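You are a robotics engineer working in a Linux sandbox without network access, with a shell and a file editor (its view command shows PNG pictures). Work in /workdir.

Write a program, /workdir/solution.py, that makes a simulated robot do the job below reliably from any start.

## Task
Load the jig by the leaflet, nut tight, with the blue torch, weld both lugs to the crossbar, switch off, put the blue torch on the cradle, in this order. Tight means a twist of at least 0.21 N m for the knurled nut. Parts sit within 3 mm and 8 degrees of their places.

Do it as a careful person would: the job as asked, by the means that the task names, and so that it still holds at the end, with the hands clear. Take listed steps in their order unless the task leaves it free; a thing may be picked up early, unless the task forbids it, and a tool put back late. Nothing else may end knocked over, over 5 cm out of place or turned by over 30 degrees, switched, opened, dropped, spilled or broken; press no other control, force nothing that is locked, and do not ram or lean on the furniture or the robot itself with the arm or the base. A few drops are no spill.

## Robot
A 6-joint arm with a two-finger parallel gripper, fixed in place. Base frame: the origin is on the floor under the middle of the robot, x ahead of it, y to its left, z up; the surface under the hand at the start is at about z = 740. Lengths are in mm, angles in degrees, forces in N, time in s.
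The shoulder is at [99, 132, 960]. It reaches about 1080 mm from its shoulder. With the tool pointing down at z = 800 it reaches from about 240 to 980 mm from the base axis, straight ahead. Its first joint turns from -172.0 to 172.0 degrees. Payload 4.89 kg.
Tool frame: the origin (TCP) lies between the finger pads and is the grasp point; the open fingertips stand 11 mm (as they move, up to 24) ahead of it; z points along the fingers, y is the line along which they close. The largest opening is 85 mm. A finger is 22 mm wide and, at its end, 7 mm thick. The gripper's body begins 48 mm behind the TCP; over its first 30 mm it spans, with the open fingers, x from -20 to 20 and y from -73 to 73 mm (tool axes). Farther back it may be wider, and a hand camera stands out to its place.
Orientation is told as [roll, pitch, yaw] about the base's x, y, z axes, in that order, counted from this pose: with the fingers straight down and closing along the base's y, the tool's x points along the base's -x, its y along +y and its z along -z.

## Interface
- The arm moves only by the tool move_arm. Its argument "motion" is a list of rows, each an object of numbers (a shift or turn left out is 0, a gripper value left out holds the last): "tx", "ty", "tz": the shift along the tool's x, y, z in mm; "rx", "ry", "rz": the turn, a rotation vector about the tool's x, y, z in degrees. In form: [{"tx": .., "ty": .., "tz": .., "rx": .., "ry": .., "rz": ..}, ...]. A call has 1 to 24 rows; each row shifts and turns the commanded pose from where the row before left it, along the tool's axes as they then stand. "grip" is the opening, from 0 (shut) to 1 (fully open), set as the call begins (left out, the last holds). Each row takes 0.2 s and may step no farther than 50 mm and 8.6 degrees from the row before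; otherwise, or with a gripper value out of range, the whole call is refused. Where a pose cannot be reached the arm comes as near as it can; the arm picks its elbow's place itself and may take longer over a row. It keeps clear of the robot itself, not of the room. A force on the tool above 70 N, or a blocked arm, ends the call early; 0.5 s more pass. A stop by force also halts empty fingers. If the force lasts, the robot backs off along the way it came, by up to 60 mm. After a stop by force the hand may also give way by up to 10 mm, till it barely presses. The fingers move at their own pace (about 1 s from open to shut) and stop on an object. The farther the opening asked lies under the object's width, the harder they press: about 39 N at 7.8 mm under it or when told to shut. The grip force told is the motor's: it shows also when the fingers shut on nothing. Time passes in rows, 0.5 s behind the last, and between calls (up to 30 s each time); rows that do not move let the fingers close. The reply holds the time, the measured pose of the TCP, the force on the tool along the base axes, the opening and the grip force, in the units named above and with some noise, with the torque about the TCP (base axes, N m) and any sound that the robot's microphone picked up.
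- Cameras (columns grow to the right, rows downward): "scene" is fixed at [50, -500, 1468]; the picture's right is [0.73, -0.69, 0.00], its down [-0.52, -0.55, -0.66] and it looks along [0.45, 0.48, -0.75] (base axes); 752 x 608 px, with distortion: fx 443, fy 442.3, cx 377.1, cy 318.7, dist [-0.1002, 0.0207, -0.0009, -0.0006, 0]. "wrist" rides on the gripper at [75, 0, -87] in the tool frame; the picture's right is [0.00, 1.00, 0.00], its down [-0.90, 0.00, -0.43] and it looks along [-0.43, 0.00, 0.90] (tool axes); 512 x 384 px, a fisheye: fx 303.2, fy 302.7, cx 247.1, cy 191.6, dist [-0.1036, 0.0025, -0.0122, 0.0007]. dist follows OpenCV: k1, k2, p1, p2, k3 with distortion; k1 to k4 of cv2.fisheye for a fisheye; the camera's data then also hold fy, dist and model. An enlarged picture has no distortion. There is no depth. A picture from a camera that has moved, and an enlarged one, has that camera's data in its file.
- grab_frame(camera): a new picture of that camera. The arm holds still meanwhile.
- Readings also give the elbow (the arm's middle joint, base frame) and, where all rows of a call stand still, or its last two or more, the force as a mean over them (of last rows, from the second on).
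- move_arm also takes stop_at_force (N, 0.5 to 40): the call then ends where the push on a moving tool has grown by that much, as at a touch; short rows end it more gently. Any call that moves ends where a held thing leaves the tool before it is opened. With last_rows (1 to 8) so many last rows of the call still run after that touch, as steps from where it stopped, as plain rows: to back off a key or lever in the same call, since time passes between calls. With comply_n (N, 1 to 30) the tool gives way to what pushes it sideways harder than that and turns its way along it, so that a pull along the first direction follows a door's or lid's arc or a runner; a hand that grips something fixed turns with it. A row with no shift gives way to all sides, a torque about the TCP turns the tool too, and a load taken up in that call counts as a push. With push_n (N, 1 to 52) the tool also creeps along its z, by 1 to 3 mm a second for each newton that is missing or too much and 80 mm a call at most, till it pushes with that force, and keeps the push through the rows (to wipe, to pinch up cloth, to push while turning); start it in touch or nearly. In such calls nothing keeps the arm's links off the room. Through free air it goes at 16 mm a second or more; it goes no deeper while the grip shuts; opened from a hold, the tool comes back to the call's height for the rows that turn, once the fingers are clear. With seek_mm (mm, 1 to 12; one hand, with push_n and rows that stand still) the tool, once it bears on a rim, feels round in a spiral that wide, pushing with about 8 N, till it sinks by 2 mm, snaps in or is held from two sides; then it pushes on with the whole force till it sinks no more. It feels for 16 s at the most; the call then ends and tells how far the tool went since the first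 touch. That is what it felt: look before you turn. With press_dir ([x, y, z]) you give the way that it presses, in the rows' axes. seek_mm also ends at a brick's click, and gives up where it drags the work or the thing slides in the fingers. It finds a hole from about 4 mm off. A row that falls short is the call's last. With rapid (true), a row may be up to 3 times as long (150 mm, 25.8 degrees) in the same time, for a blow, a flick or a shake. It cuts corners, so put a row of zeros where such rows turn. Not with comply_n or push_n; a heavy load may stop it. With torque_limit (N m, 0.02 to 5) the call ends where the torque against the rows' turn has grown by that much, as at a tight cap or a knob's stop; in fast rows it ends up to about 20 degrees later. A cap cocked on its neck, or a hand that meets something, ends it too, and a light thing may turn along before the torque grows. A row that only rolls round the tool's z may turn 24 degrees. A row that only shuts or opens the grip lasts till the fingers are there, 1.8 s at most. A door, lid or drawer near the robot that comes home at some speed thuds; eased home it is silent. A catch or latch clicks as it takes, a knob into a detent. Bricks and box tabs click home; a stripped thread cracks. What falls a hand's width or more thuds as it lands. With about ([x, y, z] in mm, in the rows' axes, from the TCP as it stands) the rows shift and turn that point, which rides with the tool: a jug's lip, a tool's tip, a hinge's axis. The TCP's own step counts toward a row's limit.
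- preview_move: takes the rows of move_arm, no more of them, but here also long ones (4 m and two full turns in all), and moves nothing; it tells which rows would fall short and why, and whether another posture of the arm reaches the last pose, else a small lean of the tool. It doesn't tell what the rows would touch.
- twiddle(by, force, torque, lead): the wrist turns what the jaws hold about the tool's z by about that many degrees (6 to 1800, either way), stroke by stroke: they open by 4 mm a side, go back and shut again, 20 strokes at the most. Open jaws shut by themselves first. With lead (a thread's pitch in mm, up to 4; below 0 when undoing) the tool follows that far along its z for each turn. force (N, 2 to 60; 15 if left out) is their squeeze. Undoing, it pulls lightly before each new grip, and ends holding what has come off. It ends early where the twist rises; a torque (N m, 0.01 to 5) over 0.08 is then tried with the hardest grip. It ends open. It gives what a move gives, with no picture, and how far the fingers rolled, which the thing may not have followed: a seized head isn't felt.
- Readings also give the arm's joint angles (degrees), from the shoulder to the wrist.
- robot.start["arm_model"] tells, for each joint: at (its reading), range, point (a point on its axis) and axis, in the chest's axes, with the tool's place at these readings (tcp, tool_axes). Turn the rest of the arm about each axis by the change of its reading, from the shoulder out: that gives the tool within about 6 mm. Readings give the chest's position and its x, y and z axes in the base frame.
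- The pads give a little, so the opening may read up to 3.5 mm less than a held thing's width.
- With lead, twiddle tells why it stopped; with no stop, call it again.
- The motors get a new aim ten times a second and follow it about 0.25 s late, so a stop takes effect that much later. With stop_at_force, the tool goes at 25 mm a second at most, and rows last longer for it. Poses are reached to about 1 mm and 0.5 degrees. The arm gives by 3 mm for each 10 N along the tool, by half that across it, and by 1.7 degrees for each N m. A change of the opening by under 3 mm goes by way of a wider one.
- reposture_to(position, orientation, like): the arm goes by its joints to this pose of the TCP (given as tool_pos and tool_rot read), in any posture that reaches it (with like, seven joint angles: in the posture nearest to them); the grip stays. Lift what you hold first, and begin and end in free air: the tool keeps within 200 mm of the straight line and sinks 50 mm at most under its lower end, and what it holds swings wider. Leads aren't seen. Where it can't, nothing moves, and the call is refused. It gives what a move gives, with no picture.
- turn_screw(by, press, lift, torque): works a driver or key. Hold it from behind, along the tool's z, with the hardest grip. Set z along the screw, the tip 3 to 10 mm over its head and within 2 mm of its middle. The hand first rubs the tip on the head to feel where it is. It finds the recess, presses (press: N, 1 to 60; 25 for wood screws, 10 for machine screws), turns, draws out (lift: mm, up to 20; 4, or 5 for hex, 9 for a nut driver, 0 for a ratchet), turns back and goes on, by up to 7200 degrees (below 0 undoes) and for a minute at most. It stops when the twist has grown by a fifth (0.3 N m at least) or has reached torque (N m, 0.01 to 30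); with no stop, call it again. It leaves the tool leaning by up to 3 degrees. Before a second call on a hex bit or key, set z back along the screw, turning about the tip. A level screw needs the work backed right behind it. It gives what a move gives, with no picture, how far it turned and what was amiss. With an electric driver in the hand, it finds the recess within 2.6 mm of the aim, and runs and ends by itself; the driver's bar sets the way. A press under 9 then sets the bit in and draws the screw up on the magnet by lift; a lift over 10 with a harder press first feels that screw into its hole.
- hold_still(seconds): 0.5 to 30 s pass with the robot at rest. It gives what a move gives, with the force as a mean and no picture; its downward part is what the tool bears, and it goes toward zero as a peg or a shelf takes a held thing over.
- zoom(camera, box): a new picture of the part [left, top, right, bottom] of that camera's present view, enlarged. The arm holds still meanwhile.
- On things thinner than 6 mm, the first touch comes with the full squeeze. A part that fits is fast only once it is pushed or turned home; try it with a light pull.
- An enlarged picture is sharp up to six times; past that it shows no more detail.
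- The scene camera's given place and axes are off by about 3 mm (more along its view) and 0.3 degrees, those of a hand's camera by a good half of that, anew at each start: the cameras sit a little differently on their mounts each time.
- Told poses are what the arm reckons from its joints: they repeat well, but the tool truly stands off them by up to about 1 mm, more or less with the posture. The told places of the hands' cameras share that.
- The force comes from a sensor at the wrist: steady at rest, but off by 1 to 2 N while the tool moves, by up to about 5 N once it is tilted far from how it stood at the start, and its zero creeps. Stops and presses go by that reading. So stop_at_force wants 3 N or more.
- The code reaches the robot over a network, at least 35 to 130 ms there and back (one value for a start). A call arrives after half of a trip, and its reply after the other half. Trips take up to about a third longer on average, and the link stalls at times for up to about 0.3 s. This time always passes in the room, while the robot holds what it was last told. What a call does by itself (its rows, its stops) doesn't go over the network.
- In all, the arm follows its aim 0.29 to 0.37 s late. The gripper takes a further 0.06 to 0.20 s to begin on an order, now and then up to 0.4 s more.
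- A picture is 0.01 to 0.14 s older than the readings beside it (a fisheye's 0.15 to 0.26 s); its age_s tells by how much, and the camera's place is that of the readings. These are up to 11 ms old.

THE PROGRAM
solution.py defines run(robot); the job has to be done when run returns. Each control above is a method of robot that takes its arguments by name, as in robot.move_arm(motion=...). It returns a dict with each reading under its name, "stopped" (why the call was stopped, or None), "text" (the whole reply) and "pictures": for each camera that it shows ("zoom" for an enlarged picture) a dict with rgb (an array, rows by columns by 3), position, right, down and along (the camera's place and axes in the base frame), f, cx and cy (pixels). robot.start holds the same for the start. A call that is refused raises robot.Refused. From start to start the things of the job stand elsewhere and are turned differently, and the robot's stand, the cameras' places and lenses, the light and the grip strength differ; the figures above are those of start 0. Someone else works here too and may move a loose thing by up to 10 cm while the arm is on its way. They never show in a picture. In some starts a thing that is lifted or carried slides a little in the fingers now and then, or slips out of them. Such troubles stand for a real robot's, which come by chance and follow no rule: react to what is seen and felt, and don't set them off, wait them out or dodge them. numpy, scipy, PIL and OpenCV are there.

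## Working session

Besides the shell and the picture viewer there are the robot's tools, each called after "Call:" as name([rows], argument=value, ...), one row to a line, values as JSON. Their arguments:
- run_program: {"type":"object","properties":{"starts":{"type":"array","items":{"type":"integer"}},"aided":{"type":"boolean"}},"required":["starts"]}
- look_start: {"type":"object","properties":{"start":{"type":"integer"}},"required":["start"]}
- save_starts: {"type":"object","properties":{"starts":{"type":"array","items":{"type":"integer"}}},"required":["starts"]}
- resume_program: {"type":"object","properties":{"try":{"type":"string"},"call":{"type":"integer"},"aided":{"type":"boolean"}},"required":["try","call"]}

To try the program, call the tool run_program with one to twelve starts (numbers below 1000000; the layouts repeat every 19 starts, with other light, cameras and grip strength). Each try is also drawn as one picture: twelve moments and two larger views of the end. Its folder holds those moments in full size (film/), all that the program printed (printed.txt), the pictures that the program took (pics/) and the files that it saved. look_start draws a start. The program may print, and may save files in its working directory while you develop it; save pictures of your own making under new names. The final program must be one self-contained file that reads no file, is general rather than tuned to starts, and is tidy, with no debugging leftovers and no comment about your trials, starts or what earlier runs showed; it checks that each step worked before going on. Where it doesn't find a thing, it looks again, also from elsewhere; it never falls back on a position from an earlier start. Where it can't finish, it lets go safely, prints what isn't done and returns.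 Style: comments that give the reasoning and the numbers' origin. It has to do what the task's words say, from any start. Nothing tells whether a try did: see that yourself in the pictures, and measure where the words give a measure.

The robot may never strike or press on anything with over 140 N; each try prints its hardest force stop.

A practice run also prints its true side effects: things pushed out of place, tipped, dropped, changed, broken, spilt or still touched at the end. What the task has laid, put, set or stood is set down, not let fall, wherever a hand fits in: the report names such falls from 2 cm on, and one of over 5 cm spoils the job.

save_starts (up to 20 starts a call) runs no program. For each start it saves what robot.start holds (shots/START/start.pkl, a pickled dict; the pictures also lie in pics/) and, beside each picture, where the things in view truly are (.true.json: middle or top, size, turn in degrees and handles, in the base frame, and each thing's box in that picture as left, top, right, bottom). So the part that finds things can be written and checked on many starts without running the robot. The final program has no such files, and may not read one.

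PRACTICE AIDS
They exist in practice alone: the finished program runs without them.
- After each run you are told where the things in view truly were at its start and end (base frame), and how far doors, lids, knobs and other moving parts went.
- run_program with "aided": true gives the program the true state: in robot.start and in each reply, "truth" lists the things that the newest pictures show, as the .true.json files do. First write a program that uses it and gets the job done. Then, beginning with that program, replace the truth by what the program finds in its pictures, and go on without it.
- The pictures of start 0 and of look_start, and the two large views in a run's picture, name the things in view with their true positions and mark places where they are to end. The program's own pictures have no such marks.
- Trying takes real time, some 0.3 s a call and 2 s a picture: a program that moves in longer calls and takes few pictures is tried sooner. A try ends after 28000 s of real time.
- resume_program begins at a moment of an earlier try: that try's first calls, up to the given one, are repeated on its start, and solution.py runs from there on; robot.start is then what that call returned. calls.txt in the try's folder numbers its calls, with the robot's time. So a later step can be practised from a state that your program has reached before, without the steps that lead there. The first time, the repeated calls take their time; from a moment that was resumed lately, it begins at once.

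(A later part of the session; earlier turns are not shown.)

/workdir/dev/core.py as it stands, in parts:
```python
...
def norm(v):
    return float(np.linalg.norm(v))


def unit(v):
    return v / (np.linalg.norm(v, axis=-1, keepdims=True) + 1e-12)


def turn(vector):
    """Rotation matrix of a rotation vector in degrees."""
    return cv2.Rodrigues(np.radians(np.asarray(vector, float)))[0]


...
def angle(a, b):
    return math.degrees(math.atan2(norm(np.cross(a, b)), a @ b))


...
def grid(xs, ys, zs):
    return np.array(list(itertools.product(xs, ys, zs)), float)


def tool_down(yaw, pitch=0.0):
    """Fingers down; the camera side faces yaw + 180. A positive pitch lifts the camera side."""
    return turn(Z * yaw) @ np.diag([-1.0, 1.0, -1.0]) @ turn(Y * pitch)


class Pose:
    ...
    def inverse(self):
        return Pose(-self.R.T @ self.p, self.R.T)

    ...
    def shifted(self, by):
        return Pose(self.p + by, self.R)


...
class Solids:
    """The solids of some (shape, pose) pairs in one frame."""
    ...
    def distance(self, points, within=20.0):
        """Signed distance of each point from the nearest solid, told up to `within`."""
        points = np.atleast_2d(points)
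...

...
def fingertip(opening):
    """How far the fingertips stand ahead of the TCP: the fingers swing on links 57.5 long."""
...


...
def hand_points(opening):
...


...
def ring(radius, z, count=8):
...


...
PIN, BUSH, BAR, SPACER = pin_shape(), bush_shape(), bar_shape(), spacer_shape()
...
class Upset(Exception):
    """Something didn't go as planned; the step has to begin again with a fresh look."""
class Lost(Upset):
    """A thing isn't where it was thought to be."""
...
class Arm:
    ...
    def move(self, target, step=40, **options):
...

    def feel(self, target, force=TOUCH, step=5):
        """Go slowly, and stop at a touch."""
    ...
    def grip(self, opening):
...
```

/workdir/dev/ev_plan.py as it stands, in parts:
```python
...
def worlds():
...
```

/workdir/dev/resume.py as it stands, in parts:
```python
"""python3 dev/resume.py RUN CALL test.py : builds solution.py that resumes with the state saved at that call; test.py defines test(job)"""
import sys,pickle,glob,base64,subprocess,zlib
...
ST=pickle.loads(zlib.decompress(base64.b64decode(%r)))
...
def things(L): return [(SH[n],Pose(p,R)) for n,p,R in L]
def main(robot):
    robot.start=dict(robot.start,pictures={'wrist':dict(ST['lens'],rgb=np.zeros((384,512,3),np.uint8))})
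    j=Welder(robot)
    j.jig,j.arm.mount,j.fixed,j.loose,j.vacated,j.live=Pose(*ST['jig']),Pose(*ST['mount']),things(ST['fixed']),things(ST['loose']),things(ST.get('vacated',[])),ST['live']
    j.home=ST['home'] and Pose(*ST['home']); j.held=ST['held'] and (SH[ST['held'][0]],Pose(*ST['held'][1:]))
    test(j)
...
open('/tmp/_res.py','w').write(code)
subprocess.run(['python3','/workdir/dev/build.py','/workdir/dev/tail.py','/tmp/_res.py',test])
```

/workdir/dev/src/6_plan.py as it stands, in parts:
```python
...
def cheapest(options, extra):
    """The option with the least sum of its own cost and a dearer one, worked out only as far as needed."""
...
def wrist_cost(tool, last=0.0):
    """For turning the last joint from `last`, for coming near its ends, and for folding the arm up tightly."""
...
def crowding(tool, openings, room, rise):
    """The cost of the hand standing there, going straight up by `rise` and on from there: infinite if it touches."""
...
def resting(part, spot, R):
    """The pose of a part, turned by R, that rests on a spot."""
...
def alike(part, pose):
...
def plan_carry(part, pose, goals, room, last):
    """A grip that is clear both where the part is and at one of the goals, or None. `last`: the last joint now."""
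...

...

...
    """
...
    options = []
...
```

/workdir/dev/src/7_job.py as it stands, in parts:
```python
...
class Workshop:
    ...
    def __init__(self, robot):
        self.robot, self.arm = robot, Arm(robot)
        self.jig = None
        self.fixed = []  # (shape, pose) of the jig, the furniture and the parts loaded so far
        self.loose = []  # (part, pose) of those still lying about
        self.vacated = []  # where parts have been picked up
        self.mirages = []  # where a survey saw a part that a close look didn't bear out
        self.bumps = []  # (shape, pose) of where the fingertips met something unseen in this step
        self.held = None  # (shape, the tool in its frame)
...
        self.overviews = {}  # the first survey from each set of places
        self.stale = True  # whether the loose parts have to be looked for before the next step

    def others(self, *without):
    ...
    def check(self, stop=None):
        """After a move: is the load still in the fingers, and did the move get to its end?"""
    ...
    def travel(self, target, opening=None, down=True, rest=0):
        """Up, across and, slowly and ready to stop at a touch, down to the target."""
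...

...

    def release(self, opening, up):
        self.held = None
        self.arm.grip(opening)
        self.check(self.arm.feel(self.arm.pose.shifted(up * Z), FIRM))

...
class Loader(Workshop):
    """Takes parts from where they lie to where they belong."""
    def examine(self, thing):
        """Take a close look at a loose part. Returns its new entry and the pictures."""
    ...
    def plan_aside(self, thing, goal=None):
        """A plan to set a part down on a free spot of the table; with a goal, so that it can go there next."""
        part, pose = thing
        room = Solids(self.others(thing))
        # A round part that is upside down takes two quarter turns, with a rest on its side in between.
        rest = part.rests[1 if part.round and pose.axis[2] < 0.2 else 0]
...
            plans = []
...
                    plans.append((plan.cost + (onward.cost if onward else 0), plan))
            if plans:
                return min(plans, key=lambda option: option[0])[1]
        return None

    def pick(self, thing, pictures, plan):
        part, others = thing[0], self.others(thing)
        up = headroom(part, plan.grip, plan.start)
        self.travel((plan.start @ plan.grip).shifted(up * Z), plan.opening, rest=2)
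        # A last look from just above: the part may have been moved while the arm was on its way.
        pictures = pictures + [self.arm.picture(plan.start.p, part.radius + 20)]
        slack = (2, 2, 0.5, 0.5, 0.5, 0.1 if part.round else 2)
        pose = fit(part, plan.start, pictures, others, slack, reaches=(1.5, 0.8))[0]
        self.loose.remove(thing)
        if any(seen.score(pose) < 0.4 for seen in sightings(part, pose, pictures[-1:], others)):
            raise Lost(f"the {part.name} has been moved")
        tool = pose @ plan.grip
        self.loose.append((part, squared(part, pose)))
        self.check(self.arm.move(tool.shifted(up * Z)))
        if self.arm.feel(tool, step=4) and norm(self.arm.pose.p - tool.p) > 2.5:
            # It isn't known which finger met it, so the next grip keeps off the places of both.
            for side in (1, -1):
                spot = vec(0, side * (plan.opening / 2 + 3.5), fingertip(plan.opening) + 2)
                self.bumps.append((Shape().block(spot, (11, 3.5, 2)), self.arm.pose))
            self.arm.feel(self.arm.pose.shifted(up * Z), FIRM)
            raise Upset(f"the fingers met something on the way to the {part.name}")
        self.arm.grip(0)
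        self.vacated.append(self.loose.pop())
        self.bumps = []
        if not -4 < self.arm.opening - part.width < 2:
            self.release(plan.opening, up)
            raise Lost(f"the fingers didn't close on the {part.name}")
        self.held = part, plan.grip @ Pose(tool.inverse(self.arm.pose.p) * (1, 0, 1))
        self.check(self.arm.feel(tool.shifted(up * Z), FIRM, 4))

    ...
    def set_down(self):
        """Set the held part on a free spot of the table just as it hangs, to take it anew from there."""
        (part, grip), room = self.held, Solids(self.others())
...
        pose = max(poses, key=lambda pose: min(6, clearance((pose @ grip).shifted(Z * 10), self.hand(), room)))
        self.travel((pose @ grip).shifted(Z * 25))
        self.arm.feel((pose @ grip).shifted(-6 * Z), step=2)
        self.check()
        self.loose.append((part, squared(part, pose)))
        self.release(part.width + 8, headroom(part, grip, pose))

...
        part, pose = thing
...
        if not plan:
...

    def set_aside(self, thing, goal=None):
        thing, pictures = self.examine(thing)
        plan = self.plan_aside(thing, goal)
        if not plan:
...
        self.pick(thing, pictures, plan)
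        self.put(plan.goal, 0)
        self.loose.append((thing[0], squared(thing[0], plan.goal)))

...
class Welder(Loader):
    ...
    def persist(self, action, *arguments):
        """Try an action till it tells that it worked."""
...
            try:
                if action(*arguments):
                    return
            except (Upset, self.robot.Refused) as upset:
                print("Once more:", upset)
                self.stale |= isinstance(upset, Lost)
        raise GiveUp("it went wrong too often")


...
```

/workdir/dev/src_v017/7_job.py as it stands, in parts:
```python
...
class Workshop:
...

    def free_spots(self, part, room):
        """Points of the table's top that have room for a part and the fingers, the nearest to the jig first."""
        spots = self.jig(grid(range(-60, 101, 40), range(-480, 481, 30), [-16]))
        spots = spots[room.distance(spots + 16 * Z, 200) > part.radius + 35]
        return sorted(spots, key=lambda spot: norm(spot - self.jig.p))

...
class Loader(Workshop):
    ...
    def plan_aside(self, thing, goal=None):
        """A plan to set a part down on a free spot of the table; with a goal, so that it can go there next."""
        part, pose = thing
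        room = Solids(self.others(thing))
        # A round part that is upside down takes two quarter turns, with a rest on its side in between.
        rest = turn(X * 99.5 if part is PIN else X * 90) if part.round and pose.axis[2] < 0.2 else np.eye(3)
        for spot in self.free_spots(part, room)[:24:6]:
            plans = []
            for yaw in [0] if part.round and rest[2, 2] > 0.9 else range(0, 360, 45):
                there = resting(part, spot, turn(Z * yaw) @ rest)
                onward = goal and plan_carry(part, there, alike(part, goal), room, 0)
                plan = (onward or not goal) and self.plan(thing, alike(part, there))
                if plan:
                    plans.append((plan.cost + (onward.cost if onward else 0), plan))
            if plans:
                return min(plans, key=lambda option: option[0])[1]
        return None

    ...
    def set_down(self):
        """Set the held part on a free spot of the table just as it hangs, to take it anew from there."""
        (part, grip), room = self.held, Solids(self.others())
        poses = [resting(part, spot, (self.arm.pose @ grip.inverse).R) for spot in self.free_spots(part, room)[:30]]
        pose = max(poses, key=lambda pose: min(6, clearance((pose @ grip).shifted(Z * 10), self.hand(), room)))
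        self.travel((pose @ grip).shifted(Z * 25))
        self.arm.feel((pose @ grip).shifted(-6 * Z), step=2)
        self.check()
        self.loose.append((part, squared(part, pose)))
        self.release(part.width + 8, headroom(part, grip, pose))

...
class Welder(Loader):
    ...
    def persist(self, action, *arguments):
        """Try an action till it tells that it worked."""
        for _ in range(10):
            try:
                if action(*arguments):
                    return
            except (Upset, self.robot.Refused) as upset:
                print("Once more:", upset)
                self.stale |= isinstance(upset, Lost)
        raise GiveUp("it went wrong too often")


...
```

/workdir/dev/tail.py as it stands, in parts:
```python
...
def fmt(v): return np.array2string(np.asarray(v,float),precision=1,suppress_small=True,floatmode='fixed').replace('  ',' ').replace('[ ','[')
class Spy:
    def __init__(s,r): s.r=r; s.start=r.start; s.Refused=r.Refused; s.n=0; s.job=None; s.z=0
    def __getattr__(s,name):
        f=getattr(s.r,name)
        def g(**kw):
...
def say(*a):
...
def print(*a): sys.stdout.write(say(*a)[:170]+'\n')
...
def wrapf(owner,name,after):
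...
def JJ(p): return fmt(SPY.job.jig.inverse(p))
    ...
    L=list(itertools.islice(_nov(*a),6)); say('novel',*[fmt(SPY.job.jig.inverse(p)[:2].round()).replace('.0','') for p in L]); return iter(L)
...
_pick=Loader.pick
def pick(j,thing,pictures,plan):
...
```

```bash
cd /workdir; export OMP_NUM_THREADS=1; cat > /tmp/e6.py <<'EOF'
import sys,re; sys.path.insert(0,'dev')
from ed import sub
open('dev/src/6_plan.py','a').write('''

def plan_drag(part, pose, room, favoured):
    """Where the shut fingers can bear on a part's top, and a 30 mm shift that brings it to more room; or None.

    A shift along its bore topples a flat part that stands on edge, and doesn't set a round one rolling.
    """
    body, own, tools = pose(part.body), Solids([(part, pose)]), []
    for aim, yaw in itertools.product(pose(part.bites), range(0, 360, 30)):
        above = Pose(np.r_[aim[:2], body[:, 2].max() + fingertip(0)], tool_down(yaw))
        lower = (above.shifted(-down * Z) for down in range(0, 40, 2))
        tools += itertools.islice((tool for tool in lower if own.distance(tool(hand_points(0))).min() < 2), 1)
    options = []
    for shift in ring(30, 0, 12):
        # Lifted by 3 it shows what would block the part; lifted by 10, what would block the fingers beside it.
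        free = sum(min(lift, room.distance(body + share * shift + lift * Z).min())
                   for lift in (3, 10) for share in (0.3, 0.6, 1))
        cost = angle(shift, favoured) / 130 - free / 9 - 2 * abs(unit(shift) @ pose.axis)
        options += [(cost + wrist_cost(tool) + norm((tool.p - pose.p)[:2]) / 30, (tool, shift)) for tool in tools]
    return cheapest(options, lambda o: sum(crowding(tool, [0], room, 20) for tool in (o[0], o[0].shifted(o[1]))))[1]
''')
s=open('dev/src/7_job.py').read()
a=s.index('    def free_spots'); b=s.index('    def release')
s=s[:a]+'''    def free_places(self, part, R, room):
        """Poses of a part, turned by R, on the table with room for the fingers; the nearest to the jig first."""
        spots = sorted(grid(range(-60, 181, 40), range(-480, 481, 30), [-16]), key=norm)
        poses = [resting(part, self.jig(spot), R) for spot in spots]
        return [pose for pose in poses if room.distance(pose(part.body), 40).min() > (20 if part is BAR else 35)]

'''+s[b:]
a=s.index('        for spot in self.free_spots(part, room)[:24:6]'); b=s.index('    def pick(')
s=s[:a]+'''        yaws = [0] if part.round and rest[2, 2] > 0.9 else range(0, 360, 45)
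        for places in itertools.zip_longest(*(self.free_places(part, turn(Z * yaw) @ rest, room)[:32:8] for yaw in yaws)):
            plans = []
            for there in filter(None, places):
                plan = self.plan(thing, alike(part, there))
                onward = plan and goal and plan_carry(part, there, alike(part, goal), room, 0)
                if onward or (plan and not goal):
                    plans.append((plan.cost + (onward.cost if onward else 0), plan))
            if plans:
                return min(plans, key=lambda option: option[0])[1]
        return None

'''+s[b:]
s=s.replace('''        poses = [resting(part, spot, (self.arm.pose @ grip.inverse).R) for spot in self.free_spots(part, room)[:30]]
''','''        poses = self.free_places(part, (self.arm.pose @ grip.inverse).R, room)[:30]
        if not poses:
            raise Upset(f"the table has no room for the {part.name}")
''')
s=s.replace('''    def set_aside(self, thing, goal=None):
        thing, pictures = self.examine(thing)
        plan = self.plan_aside(thing, goal)
        if not plan:
            raise Lost(f"there is no grip on the {thing[0].name}")
''','''    def drag(self, thing):
        """Draw a part that offers no grip to a better place by its top, favouring another way each time."""
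        part, pose = thing
        self.drags += 1
        plan = plan_drag(part, pose, Solids(self.others(thing)), turn(Z * 100 * self.drags) @ X)
        if not plan:
            raise Lost(f"the fingers can't get at the {part.name}")
        tool, shift = plan
        self.travel(tool.shifted(Z * 15), 0)
        self.arm.feel(tool.shifted(-6 * Z), 4, 2)
        self.arm.move(self.arm.pose.shifted(shift), 3, push_n=15 if part is BAR else 6)
        self.loose[self.loose.index(thing)] = part, pose.shifted(shift)
        self.check(self.arm.move(self.arm.pose.shifted(Z * 25), 10))

    def set_aside(self, thing, goal=None):
        thing, pictures = self.examine(thing)
        plan = self.plan_aside(thing, goal)
        if not plan:
            return self.drag(thing)
''')
s=s.replace('''        self.overviews = {}''','''        self.drags = 0
        self.overviews = {}''')
s=s.replace('for _ in range(10):\n            try:','for _ in range(12):\n            try:')
open('dev/src/7_job.py','w').write(s)
t=open('dev/tail.py').read()
t=t.replace("_pick=Loader.pick","wrapf(None,'plan_drag',lambda r,part,*a: say('drag',part.name,r and (JJ(r[0].p),fmt(SPY.job.jig.R.T@r[1]))))\n_pick=Loader.pick")
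open('dev/tail.py','w').write(t)
t=open('dev/resume.py').read()
t=t.replace("j.surveys,j.live=","j.vacated,j.live=").replace("ST['surveys']","things(ST.get('vacated',[]))")
open('dev/resume.py','w').write(t)
EOF
python3 /tmp/e6.py; python3 dev/build.py; cat > /tmp/t40.py <<'EOF'
import sys; sys.path.insert(0,'/workdir/dev')
from ev_plan import *
want={('19',302),('22',419),('22',423),('29',347),('33',382),('35',295),('35',303),('25',186),('32',186),('55',183),('20',285),('25',170),('37',272),('34',172)}
for run,n,w,thing,goal in worlds():
    if (run[-2:],n) not in want: continue
    P,pose=thing; t0=time.time(); p=w.plan_aside(thing,goal); t1=time.time()
    r=plan_drag(P,pose,Solids(w.others(thing)),X)
    print(run,n,P.name,w.jig.inverse(pose.p).astype(int),'aside',p and w.jig.inverse(p.goal.p).astype(int),'%.0fs'%(t1-t0),'drag',r and ((r[0].p-pose.p-Z*24).round(),(w.jig.R.T@r[1]).round(),round(unit(r[1])@pose.axis,2)),'%.0fs'%(time.time()-t1),flush=True)
EOF
python3 /tmp/t40.py
```

```text
015_start19 302 lug [   5 -419    9] aside None 1s drag (array([-4.,  8., 12.]), array([30.,  0., -0.]), np.float64(0.42)) 0s
015_start20 285 nut [239 207   0] aside [-19 150  -1] 51s drag (array([ 0.,  0., 15.]), array([-15., -26.,   0.]), np.float64(-0.91)) 0s
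015_start22 419 lug [ -51 -192  -11] aside None 0s drag (array([7., 6., 4.]), array([-8., 29., -0.]), np.float64(0.0)) 0s
015_start22 423 lug [ -21 -320    8] aside None 1s drag (array([ 8.,  4., 10.]), array([29.,  8., -0.]), np.float64(0.32)) 0s
015_start29 347 strap [ 60 192 -11] aside None 0s drag (array([0., 0., 5.]), array([29., -8.,  0.]), np.float64(0.0)) 0s
015_start33 382 strap [ 76 266  14] aside None 0s drag (array([ 2., -2., 12.]), array([29.,  8., -0.]), np.float64(-0.99)) 0s
015_start35 295 lug [  16 -369   -5] aside None 1s drag (array([-2., -9., 12.]), array([-21.,  21.,  -0.]), np.float64(0.22)) 0s
015_start35 303 strap [ 23 177  -3] aside None 0s drag (array([ 2., -2., 12.]), array([ 21., -21.,   0.]), np.float64(-0.83)) 0s
015_start37 272 nut [-46 329   2] aside [ -19 -149   -1] 38s drag (array([0., 0., 8.]), array([-29.,  -8.,   0.]), np.float64(0.0)) 0s
016_start25 170 pin [ 54 544  -4] aside [179 119  -4] 33s drag (array([-2., -2., 19.]), array([ 8., 29.,  0.]), np.float64(0.95)) 0s
016_start25 186 strap [ 38 265   5] aside None 4s drag (array([ 1., -1., 10.]), array([-29.,   8.,   0.]), np.float64(0.36)) 0s
016_start32 186 strap [31 75 14] aside None 1s drag (array([ 7.,  2., 12.]), array([29., -8.,  0.]), np.float64(-0.96)) 0s
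016_start34 172 pin [ 73 105   3] aside [ -59 -150   -4] 34s drag (array([-2., -2., 24.]), array([26., 15., -0.]), np.float64(0.89)) 0s
016_start55 183 strap [ 17 111  -4] aside None 0s drag (array([-2., -2., 12.]), array([ 8., 29.,  0.]), np.float64(0.94)) 0s
```

```bash
cd /workdir && ls && ls dev dev/src && wc -l dev/src/* && cat dev/src/1_geometry.py dev/src/2_*.py
```

```text
dev
pics
runs
shots
solution.py
start0
dev:
build.py
cal.pkl
cal.py
collect.py
core.py
data.py
dbg.py
drop.py
drops.py
ed.py
ev_close.py
ev_close.sh
ev_novel.py
ev_plan.py
ev_show.py
ev_survey.py
jigs.pkl
lay.py
lib0.py
lib1.py
m3.py
meas.py
meas2.py
mont.py
resume.py
src
src_v017
stats.py
tail.py
viz.py
x_drag.py

dev/src:
1_geometry.py
2_shapes.py
3_vision.py
4_search.py
5_arm.py
6_plan.py
7_job.py
  219 dev/src/1_geometry.py
  233 dev/src/2_shapes.py
  182 dev/src/3_vision.py
  309 dev/src/4_search.py
  111 dev/src/5_arm.py
  216 dev/src/6_plan.py
  608 dev/src/7_job.py
 1878 total
"""Load the lug jig, tighten the nut, weld both lugs, switch the torch off and put it on its cradle.

Every thing has a small 3-D model. Its edges are fitted to pictures of the hand camera to tell where it is,
and its solids tell which grips and ways are clear. Lengths are in mm, angles in degrees, forces in N.
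Sizes of things were measured in calibrated close-up pictures; those of the robot come from its data sheet.
"""
import collections
import contextlib
import functools
import heapq
import itertools
import math

import cv2
import numpy as np
from scipy.spatial.transform import Rotation

X, Y, Z = np.eye(3)
TABLE = 740.0


class GiveUp(Exception):
    """The job can't be taken further."""


# ---------------------------------------------------------------- geometry

def vec(*numbers):
    return np.array(numbers, float)


def norm(v):
    return float(np.linalg.norm(v))


def unit(v):
    return v / (np.linalg.norm(v, axis=-1, keepdims=True) + 1e-12)


def turn(vector):
    """Rotation matrix of a rotation vector in degrees."""
    return cv2.Rodrigues(np.radians(np.asarray(vector, float)))[0]


def turn_of(R):
    return np.degrees(Rotation.from_matrix(R).as_rotvec())


def angle(a, b):
    return math.degrees(math.atan2(norm(np.cross(a, b)), a @ b))


def swing(a, b):
    """The shortest rotation that takes direction a to direction b."""
    return turn(unit(np.cross(a, b)) * angle(a, b))


def heading(v):
    return math.degrees(math.atan2(v[1], v[0]))


def wrap(degrees):
    return (degrees + 180) % 360 - 180


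def grid(xs, ys, zs):
    return np.array(list(itertools.product(xs, ys, zs)), float)


def tool_down(yaw, pitch=0.0):
    """Fingers down; the camera side faces yaw + 180. A positive pitch lifts the camera side."""
    return turn(Z * yaw) @ np.diag([-1.0, 1.0, -1.0]) @ turn(Y * pitch)


class Pose:
    def __init__(self, p=(0, 0, 0), R=np.eye(3)):
        self.p, self.R = np.array(p, float), R

    def __call__(self, points):
        return np.asarray(points, float) @ self.R.T + self.p

    def __matmul__(self, other):
        return Pose(self(other.p), self.R @ other.R)

    @property
    def inverse(self):
        return Pose(-self.R.T @ self.p, self.R.T)

    @property
    def axis(self):
        return self.R[:, 2]

    def shifted(self, by):
        return Pose(self.p + by, self.R)


class Shape:
    """Solids and edges of one rigid thing, in its own frame."""

    def __init__(self, name="", spacing=2.0):
        self.name, self.spacing = name, spacing
        self.spots = []  # points on the surface with the colour that they show
        self.solids = np.zeros((0, 16))  # centre, axes, half sizes, corner radius
        self.rods = []  # cylinders whose outline counts as an edge
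        self.points = np.zeros((0, 3))
        self.tangents = np.zeros((0, 3))

    def block(self, centre, half, radius=0.0, R=np.eye(3)):
        self.solids = np.vstack([self.solids, np.r_[centre, R.ravel(), half, radius]])
        return self

    def rod(self, a, b, radius, outline=False):
        a, b = vec(*a), vec(*b)
        if outline:
            self.rods.append((a, b, radius))
        return self.block((a + b) / 2, (radius, radius, norm(b - a) / 2), radius, swing(Z, b - a))

    def post(self, x, y, low, high, radius, outline=False):
        return self.rod((x, y, low), (x, y, high), radius, outline)

    def _edge(self, points, tangents):
        self.points = np.vstack([self.points, points])
        self.tangents = np.vstack([self.tangents, tangents])
        return self

    def _stations(self, length, least):
        n = max(least, round(length / self.spacing))
        return (np.arange(n)[:, None] + 0.5) / n

    def line(self, *corners):
        for a, b in zip(np.array(corners, float), np.array(corners, float)[1:]):
            t = self._stations(norm(b - a), 2)
            self._edge(a + t * (b - a), unit(b - a) + 0 * t)
        return self

    def circle(self, centre, radius, first=0, sweep=360, R=np.eye(3)):
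        a = np.radians(first + sweep * self._stations(math.radians(sweep) * radius, sweep // 20))
        x, y = R[:, 0], R[:, 1]
        return self._edge(centre + radius * (np.cos(a) * x + np.sin(a) * y), np.cos(a) * y - np.sin(a) * x)

    def frame(self, centre, hx, hy, corner=0.0):
        """The straight stretches of a level rectangle."""
        for side in (1, -1):
            self.line(centre + vec(corner - hx, side * hy, 0), centre + vec(hx - corner, side * hy, 0))
            self.line(centre + vec(side * hx, corner - hy, 0), centre + vec(side * hx, hy - corner, 0))
        return self

    def paint(self, colour, points):
        self.spots += [(colour, vec(*point)) for point in points]
        return self

    @property
    def radius(self):
        return float(np.linalg.norm(self.points, axis=1).max())

    def bulk(self, spacing):
        """Points all through the solids."""
        points = []
        for row in self.solids:
            half, radius = row[12:15], row[15]
            q = grid(*(np.linspace(-h, h, math.ceil(2 * h / spacing) + 1) for h in half))
            core = np.clip(q[:, :2], radius - half[:2], half[:2] - radius)
            out = q[:, :2] - core
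            q[:, :2] = core + unit(out) * np.minimum(np.linalg.norm(out, axis=1, keepdims=True), radius)
            points.append(q @ row[3:12].reshape(3, 3).T + row[:3])
        return np.vstack(points)

    def body(self):
        """Points all through the thing, but for a bore along its z."""
        points = self.bulk(10 if self.radius > 60 else 5)
        return points[np.hypot(points[:, 0], points[:, 1]) > 5.5]

    def edges(self, eye):
        """Points and directions of all edges, with the outlines that the rods show to an eye there."""
        points, tangents = [self.points], [self.tangents]
        for a, b, radius in self.rods:
            along = unit(b - a)
            out = eye - a - (eye - a) @ along * along
            if norm(out) > max(2 * radius, 0.12 * norm(eye - a)):
                t, sine = self._stations(norm(b - a), 2), radius / norm(out)
                for side in (1, -1):
                    normal = sine * unit(out) + side * math.sqrt(1 - sine ** 2) * np.cross(along, unit(out))
                    points.append(a + t * (b - a) + radius * normal)
                    tangents.append(along + 0 * t)
        return np.vstack(points), np.vstack(tangents)


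class Solids:
    """The solids of some (shape, pose) pairs in one frame."""

    def __init__(self, placed):
        rows = [np.zeros((0, 16))]
        for shape, pose in placed:
            s = shape.solids
            rows.append(np.c_[pose(s[:, :3]), (pose.R @ s[:, 3:12].reshape(-1, 3, 3)).reshape(-1, 9), s[:, 12:]])
        self.rows = np.vstack(rows)

    @staticmethod
    def _distances(rows, points):
        q = np.abs((points - rows[:, None, :3]) @ rows[:, 3:12].reshape(-1, 3, 3)) - rows[:, None, 12:15]
        radius = rows[:, 15:]
        x, y, z = q[..., 0] + radius, q[..., 1] + radius, q[..., 2]
        side = np.hypot(np.maximum(x, 0), np.maximum(y, 0)) + np.minimum(np.maximum(x, y), 0) - radius
        return np.hypot(np.maximum(side, 0), np.maximum(z, 0)) + np.minimum(np.maximum(side, z), 0)

    def distance(self, points, within=20.0):
        """Signed distance of each point from the nearest solid, told up to `within`."""
        points = np.atleast_2d(points)
        middle = (points.min(0) + points.max(0)) / 2
        reach = np.linalg.norm(points - middle, axis=1).max() + within
        near = self.rows[self._distances(self.rows, middle[None])[:, 0] < reach]
        return self._distances(near, points).min(0, initial=within)

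    def hide(self, points, eye):
        """Which points are out of the eye's sight. The 3 mm steps are finer than the thinnest peg."""
        steps = np.arange(1.5, min(150, np.linalg.norm(eye - points, axis=1).min() - 5), 3)
        rays = points[:, None] + unit(eye - points)[:, None] * steps[:, None]
        return (self.distance(rays.reshape(-1, 3), 0).reshape(len(points), -1) < -0.2).any(1)


# ---------------------------------------------------------------- the hand

def fingertip(opening):
    """How far the fingertips stand ahead of the TCP: the fingers swing on links 57.5 long."""
    return math.sqrt(57.5 ** 2 - (opening / 2 - 5.7) ** 2) - 33


def finger_shape(opening):
    half, tip, fingers = opening / 2, fingertip(opening), Shape()
    for side in (1, -1):
        fingers.block((0, side * (half + 3.5), tip - 5), (11, 3.5, 5))
        fingers.block((0, side * (half + 6.5), tip - 27.5), (11, 6.5, 17.5))
    return fingers


def palm_shape(opening):
    half, tip, palm = opening / 2, fingertip(opening), Shape().block((0, 0, -63), (22, 40, 15))
    for side in (1, -1):
        palm.block((0, side * (half + 17), tip - 58.5), (14, 17, 16.5))
        palm.block((0, side * (half + 10), tip - 58.5), (19.5, 10, 14))
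    return palm


@functools.lru_cache(None)
def hand_points(opening):
    return np.vstack([finger_shape(opening).bulk(5.6), palm_shape(opening).bulk(10)])


# Balls (x, y, z, radius) round the gripper's body, the wrist and the camera with its bracket.
HAND_BALLS = np.array([(0, 0, -112, 44), (0, 0, -145, 46), (0, 0, -190, 50), (75, 0, -92, 33), (50, 0, -115, 25)])


# ---------------------------------------------------------------- the things

def ring(radius, z, count=8):
    return [turn(Z * 360 * k / count) @ vec(radius, 0, z) for k in range(count)]


def jig_shape():
    """Origin on the plate between the yellow rings; x away from the label, y toward the stud."""
    jig = Shape("jig", 4).block((0, 5, -20), (125, 90, 20), 8).frame(vec(0, 5, 0), 125, 90, 12)
    for side in (1, -1):
        jig.circle(vec(85 * side, 0, 0), 11.3).circle(vec(85 * side, 0, 0), 5.9)
        jig.post(45 * side, -43.3, 0, 30, 5).post(112 * side, 80, 0, 6, 7.5).post(112 * side, -71, 0, 6, 7.5)
        jig.block((15.2 * side, 74, 50), (2.3, 7, 4))
    earth = [(120, -40, 4), (134, -40, 2), (152, -47, -2), (190, -67, -7), (250, -108, -10), (298, -164, -11),
             (340, -250, -11)]  # the stiff earth lead, from its bolt toward the welder
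    for a, b in zip(earth, earth[1:]):
        jig.rod(a, b, 5)
    return jig.post(0, 38, 0, 76, 4).block((0, 74, 23), (17.5, 7, 23)).post(113, -40, 0, 10, 9)


def board_shape(name, hx, hy, pegs):
    board = Shape(name, 8).block((0, 0, -20), (hx, hy, 20), 8).frame(vec(0, 0, 0), hx, hy, 10)
    for x, y, radius, height in pegs:
        board.post(x, y, 0, height, radius)
    return board.paint("blue", grid(np.linspace(8 - hx, hx - 8, 6), (8 - hy, hy - 8), [0]))


def pin_board_shape():
    pegs = [(-15, -80, 12, 16), (50, -80, 12, 16), (-15, 0, 5.5, 13), (50, 0, 5.5, 13), (-60, 80, 3.5, 11)]
    board = board_shape("pin board", 95, 120, pegs)
    for x in (-15, 50):
        board.circle(vec(x, -80, 16), 11.7)
    return board.block((10, 80, 3.5), (4, 18, 3.5)).block((60, 80, 3.5), (4, 18, 3.5))


def lug_board_shape():
    board = board_shape("lug board", 142.5, 40, [(x, 0, 4.7, 13) for x in (-107.5, -47.5, 22.5, 102.5)])
    for x in (-107.5, -47.5):
        board.circle(vec(x, 0, 13), 4.3)
    return board.post(22.5, 0, 0, 7, 12).post(102.5, 0, 0, 7, 12)


def leaflet_shape():
    """A card 420 wide that leans back on a strut; the origin is the middle of its lower edge."""
    up = unit(vec(0, 193, 265))
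    leaflet = Shape("leaflet", 8).line(*grid((-210, 210), [0], [1]))
    for x in (-210, 210):
        leaflet.line(vec(x, 0, 0), vec(x, 0, 0) + 80 * up)
    leaflet.block(164 * up + vec(0, 2, -2), (210, 2, 164), R=swing(Z, up)).block((0, 160, 100), (210, 10, 100))
    leaflet.block(82 * up + vec(0, 22, -16), (210, 25, 82), R=swing(Z, up)).block((0, 100, 0), (210, 95, 7))
    return leaflet.paint("shiny", grid(np.linspace(-200, 200, 6), [0], [0]) + 8 * up)


WIRE_TIP = vec(157.5, 0, -78)
NOZZLE = turn(Y * 50) @ X
BUTTON = vec(48, 0, 26)


def torch_shape():
    """Origin in the middle of the handle; x toward the nozzle, z toward the button."""
    torch = Shape("torch", 3).block((0, 0, 0), (16, 15, 64), 8, turn(Y * 90)).rod((-65, 0, 0), (-105, 0, 0), 11)
    for _, y, z in grid([0], (-6.8, 6.8), (-8, 8)):
        torch.rods.append((vec(-54, y, z), vec(54, y, z), 8))
    corners = BUTTON + np.array([(7.4, 5.7, -3), (-7.4, 5.7, -3), (-7.4, -5.7, -3), (7.4, -5.7, -3)])
    for a, b in zip(corners, np.roll(corners, 1, 0)):
        torch.rod(a, b, 3, True)
    torch.block(BUTTON - 3 * Z, (8, 6.3, 3))
    for x in (65.5, 72.7):  # the hexagon of the collar
        torch.line(*[turn(X * 60 * k) @ vec(x, 0, 11.2) + 0.5 * Z for k in range(7)])
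    torch.rod((62, 0, 0), (72.7, 0, 0), 9.7).rod((74, 0, 0), (85, 0, 0), 6.3, True).rod((85, 0, 0), (94, 0, -2), 5.5)
    for back, front, radius in ((92, 62, 6.3), (62, 32, 9), (16, 8, 2.3)):
        torch.rod(WIRE_TIP - back * NOZZLE, WIRE_TIP - front * NOZZLE, radius, True)
    for back in (62, 32):
        torch.circle(WIRE_TIP - back * NOZZLE, 9, R=swing(Z, NOZZLE))
    torch.rod(WIRE_TIP - 32 * NOZZLE, WIRE_TIP - 16 * NOZZLE, 6)
    return torch.paint("blue", grid(range(-50, 30, 15), [0], [16])).paint("red", BUTTON + ring(5, 0, 4))


def lead_shape():
    """The torch's cable, and a margin round its neck: a light touch there would roll the torch in its cradle."""
    bend = WIRE_TIP - 92 * NOZZLE
    return Shape("lead").rod((-105, 0, 0), (-240, 50, -85), 12).rod((70, 0, 0), bend, 11).rod(bend, WIRE_TIP, 12)


def cradle_shape():
    """In the frame of the torch that rests on it, with the welder behind."""
    cradle = Shape("cradle").block((0, 0, -93.5), (75, 36, 1.5))
    for x in (-50, 50):
        cradle.block((x, 0, -55), (6, 20, 39))
        for y in (-21.5, 21.5):
            cradle.block((x, y, -9), (5, 4.5, 8))
    return cradle.block((-45, -350, 70), (120, 160, 165))


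class Part(Shape):
    """A part to be loaded. Its origin is its middle and z its bore.

    width: between the pads, which close along y. likes: the turns that leave it looking the same.
    tilts, for a round part: those in which a survey looks for it; at the first of them it lies on its side.
    """

    def __init__(self, name, count, width, tilts=(), likes=(), spacing=2.0):
        super().__init__(name, spacing)
        self.count, self.width, self.round = count, width, bool(tilts)
        self.flank = self.bites = self.full = None
        self.rests = [turn(X * tilt) for tilt in (0, *tilts)]
        self.likes = [np.eye(3)] + [turn(r) for r in likes]

    def gripped(self, flank, full, xs, zs):
        """flank: points that the pads can press on; `full` of them make a sure grip. The fingertips go to (x, z)."""
        self.flank, self.full, self.bites = flank, full, grid(xs, [0], zs)
        return self


def pin_shape():
    pin = Part("pin", 2, 12, tilts=[99.5])
    pin.post(0, 0, -34.5, -23, 6, True).post(0, 0, -23, -17, 15).post(0, 0, -17, 33.5, 6, True)
    pin.post(0, 0, -37.5, -34.5, 5.6).post(0, 0, 33.5, 37.5, 4)
    for z, radius in ((-37.5, 4.3), (-34.5, 6), (-22.5, 15), (-17, 14.5), (33.5, 6), (37.5, 4)):
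        pin.circle(Z * z, radius)
    pin.gripped(grid([0], [0], range(-16, 34)), 28, [0], (5, -3, -9, 13))
    return pin.paint("grey", ring(10.5, -17) + [Z * 37.5]).paint("shiny", grid([0], [5.5], (-29, 0, 10, 20)))


def bush_shape():
    bush = Part("bush", 2, 19, tilts=[90], likes=[X * 180]).post(0, 0, -24, 24, 9.5, True)
    for end in (25, -25):
        bush.circle(Z * end, 8.4).circle(Z * end, 6.3).circle(Z * end * 0.952, 9.5)
    bush.gripped(grid([0], [0], range(-24, 24)), 25, [0], (-2, -9, 6, 13))
    return bush.paint("grey", ring(7.5, 25)).paint("shiny", grid([0], [9], (-15, 0, 15)))


def spacer_shape():
    spacer = Part("spacer", 2, 28, tilts=[90, 55, 30], likes=[X * 180])
    spacer.post(0, 0, -10, 10, 14, True)
    for end in (10, -10):
        spacer.circle(Z * end, 13.7).circle(Z * end, 5.6).paint("copper", ring(10, end))
    spacer.gripped(grid([0], [0], range(-10, 10)), 16, [0], (-6.5, -3, 0))
    return spacer.paint("copper", ring(14, 3))


def nut_shape():
    nut = Part("nut", 1, 30, tilts=[90, 50, 25, 180])
    nut.post(0, 0, -4, 7, 15, True).post(0, 0, -8, 8, 8.7)
    for z, radius in ((8, 13.8), (8, 4.3), (-4, 15), (-4.5, 13.7), (-8, 8.7), (-8, 4.5)):
        nut.circle(Z * z, radius)
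    nut.gripped(grid([0], [0], range(-4, 7)), 11, [0], (-4.5, -2, 0))
    return nut.paint("brass", ring(9, 8) + ring(15, 2) + ring(7, -8))


def lug_shape():
    """Its flat side faces -x."""
    lug = Part("lug", 2, 44, likes=[X * 180], spacing=3).post(0, 0, -4, 4, 22).block((-11.5, 0, 0), (11.5, 22, 4))
    for z in (4, -4):
        lug.line((0, 22, z), (-23, 22, z), (-23, -22, z), (0, -22, z)).circle(Z * z, 22.3, -90, 180).circle(Z * z, 5.5)
    lug.gripped(grid(range(-19, 0, 3), [0], np.arange(-3.5, 4)), 56, [-9], (-6, -2))
    return lug.paint("grey", ring(15, 4))


def strap_shape():
    strap = Part("strap", 1, 24, likes=[X * 180, Y * 180, Z * 180], spacing=3)
    strap.block((0, 0, 0), (42, 12, 5), 2)
    for z in (5, -5):
        strap.frame(Z * z, 41.7, 11.7, 3).circle(Z * z, 4.5).paint("red", grid((-32, -16, 16, 32), (-6, 6), [z]))
    strap.gripped(grid(range(-40, 41, 4), [0], np.arange(-4.5, 5)), 50, (0, 8, -8), (-7, -3))
    return strap.paint("red", grid((-32, -16, 16, 32), (-12, 12), [0]))


def bar_shape():
    """A square tube. Its rounded long edges look fuzzy, so they count for less than its holes and ends."""
    bar = Part("crossbar", 1, 40, likes=[X * 180, Y * 180, Z * 180], spacing=10)
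    bar.block((0, 0, 0), (20, 20, 110), 4.5, turn(Y * 90))
    for _, y, z in grid([0], (-18.9, 18.9), (-18.9, 18.9)):
        bar.line((-110, y, z), (110, y, z))
    bar.spacing = 3
    for end, _, z in grid((-1, 1), [0], (-20, 20)):
        bar.line((110 * end, -16, z), (110 * end, 16, z)).circle(vec(85 * end, 0, z), 10)
    bar.gripped(grid(range(-60, 61, 4), [0], range(-19, 20, 2)), 55, (0, 14, -14, 21, -21, 28, -28, 42, -42), (-4, 4))
    return bar.paint("grey", grid((-50, 0, 50), (-20, 0, 20), (0, 20)))


JIG, PIN_BOARD, LUG_BOARD, LEAFLET = jig_shape(), pin_board_shape(), lug_board_shape(), leaflet_shape()
TORCH, CRADLE, LEAD = torch_shape(), cradle_shape(), lead_shape()
PIN, BUSH, BAR, SPACER = pin_shape(), bush_shape(), bar_shape(), spacer_shape()
LUG, STRAP, NUT = lug_shape(), strap_shape(), nut_shape()

PARTS = (BAR, STRAP, LUG, NUT, SPACER, PIN, BUSH)

# The leaflet's order. Each step: the part, its place in the jig, and how far it sinks once it is over its guide.
# The crossbar and the lugs have play on their guides; each is aimed 0.3 away from the other.
# The nut's place is where its thread meets the stud's.
Step = collections.namedtuple("Step", "part place depth")
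STEPS = ([Step(PIN, Pose((u, 0, 23)), 14.5) for u in (-85, 85)]
         + [Step(BUSH, Pose((u, 0, 31)), 55) for u in (-85, 85)]
         + [Step(BAR, Pose((0, 0.3, 26)), 55)]
         + [Step(SPACER, Pose((u, -43.3, 10)), 30) for u in (-45, 45)]
         + [Step(LUG, Pose((u, -43.6, 24), turn(Z * -90)), 10) for u in (-45, 45)]
         + [Step(STRAP, Pose((0, 38, 51), turn(Z * 90)), 30)]
         + [Step(NUT, Pose((0, 38, 72)), 12)])
```

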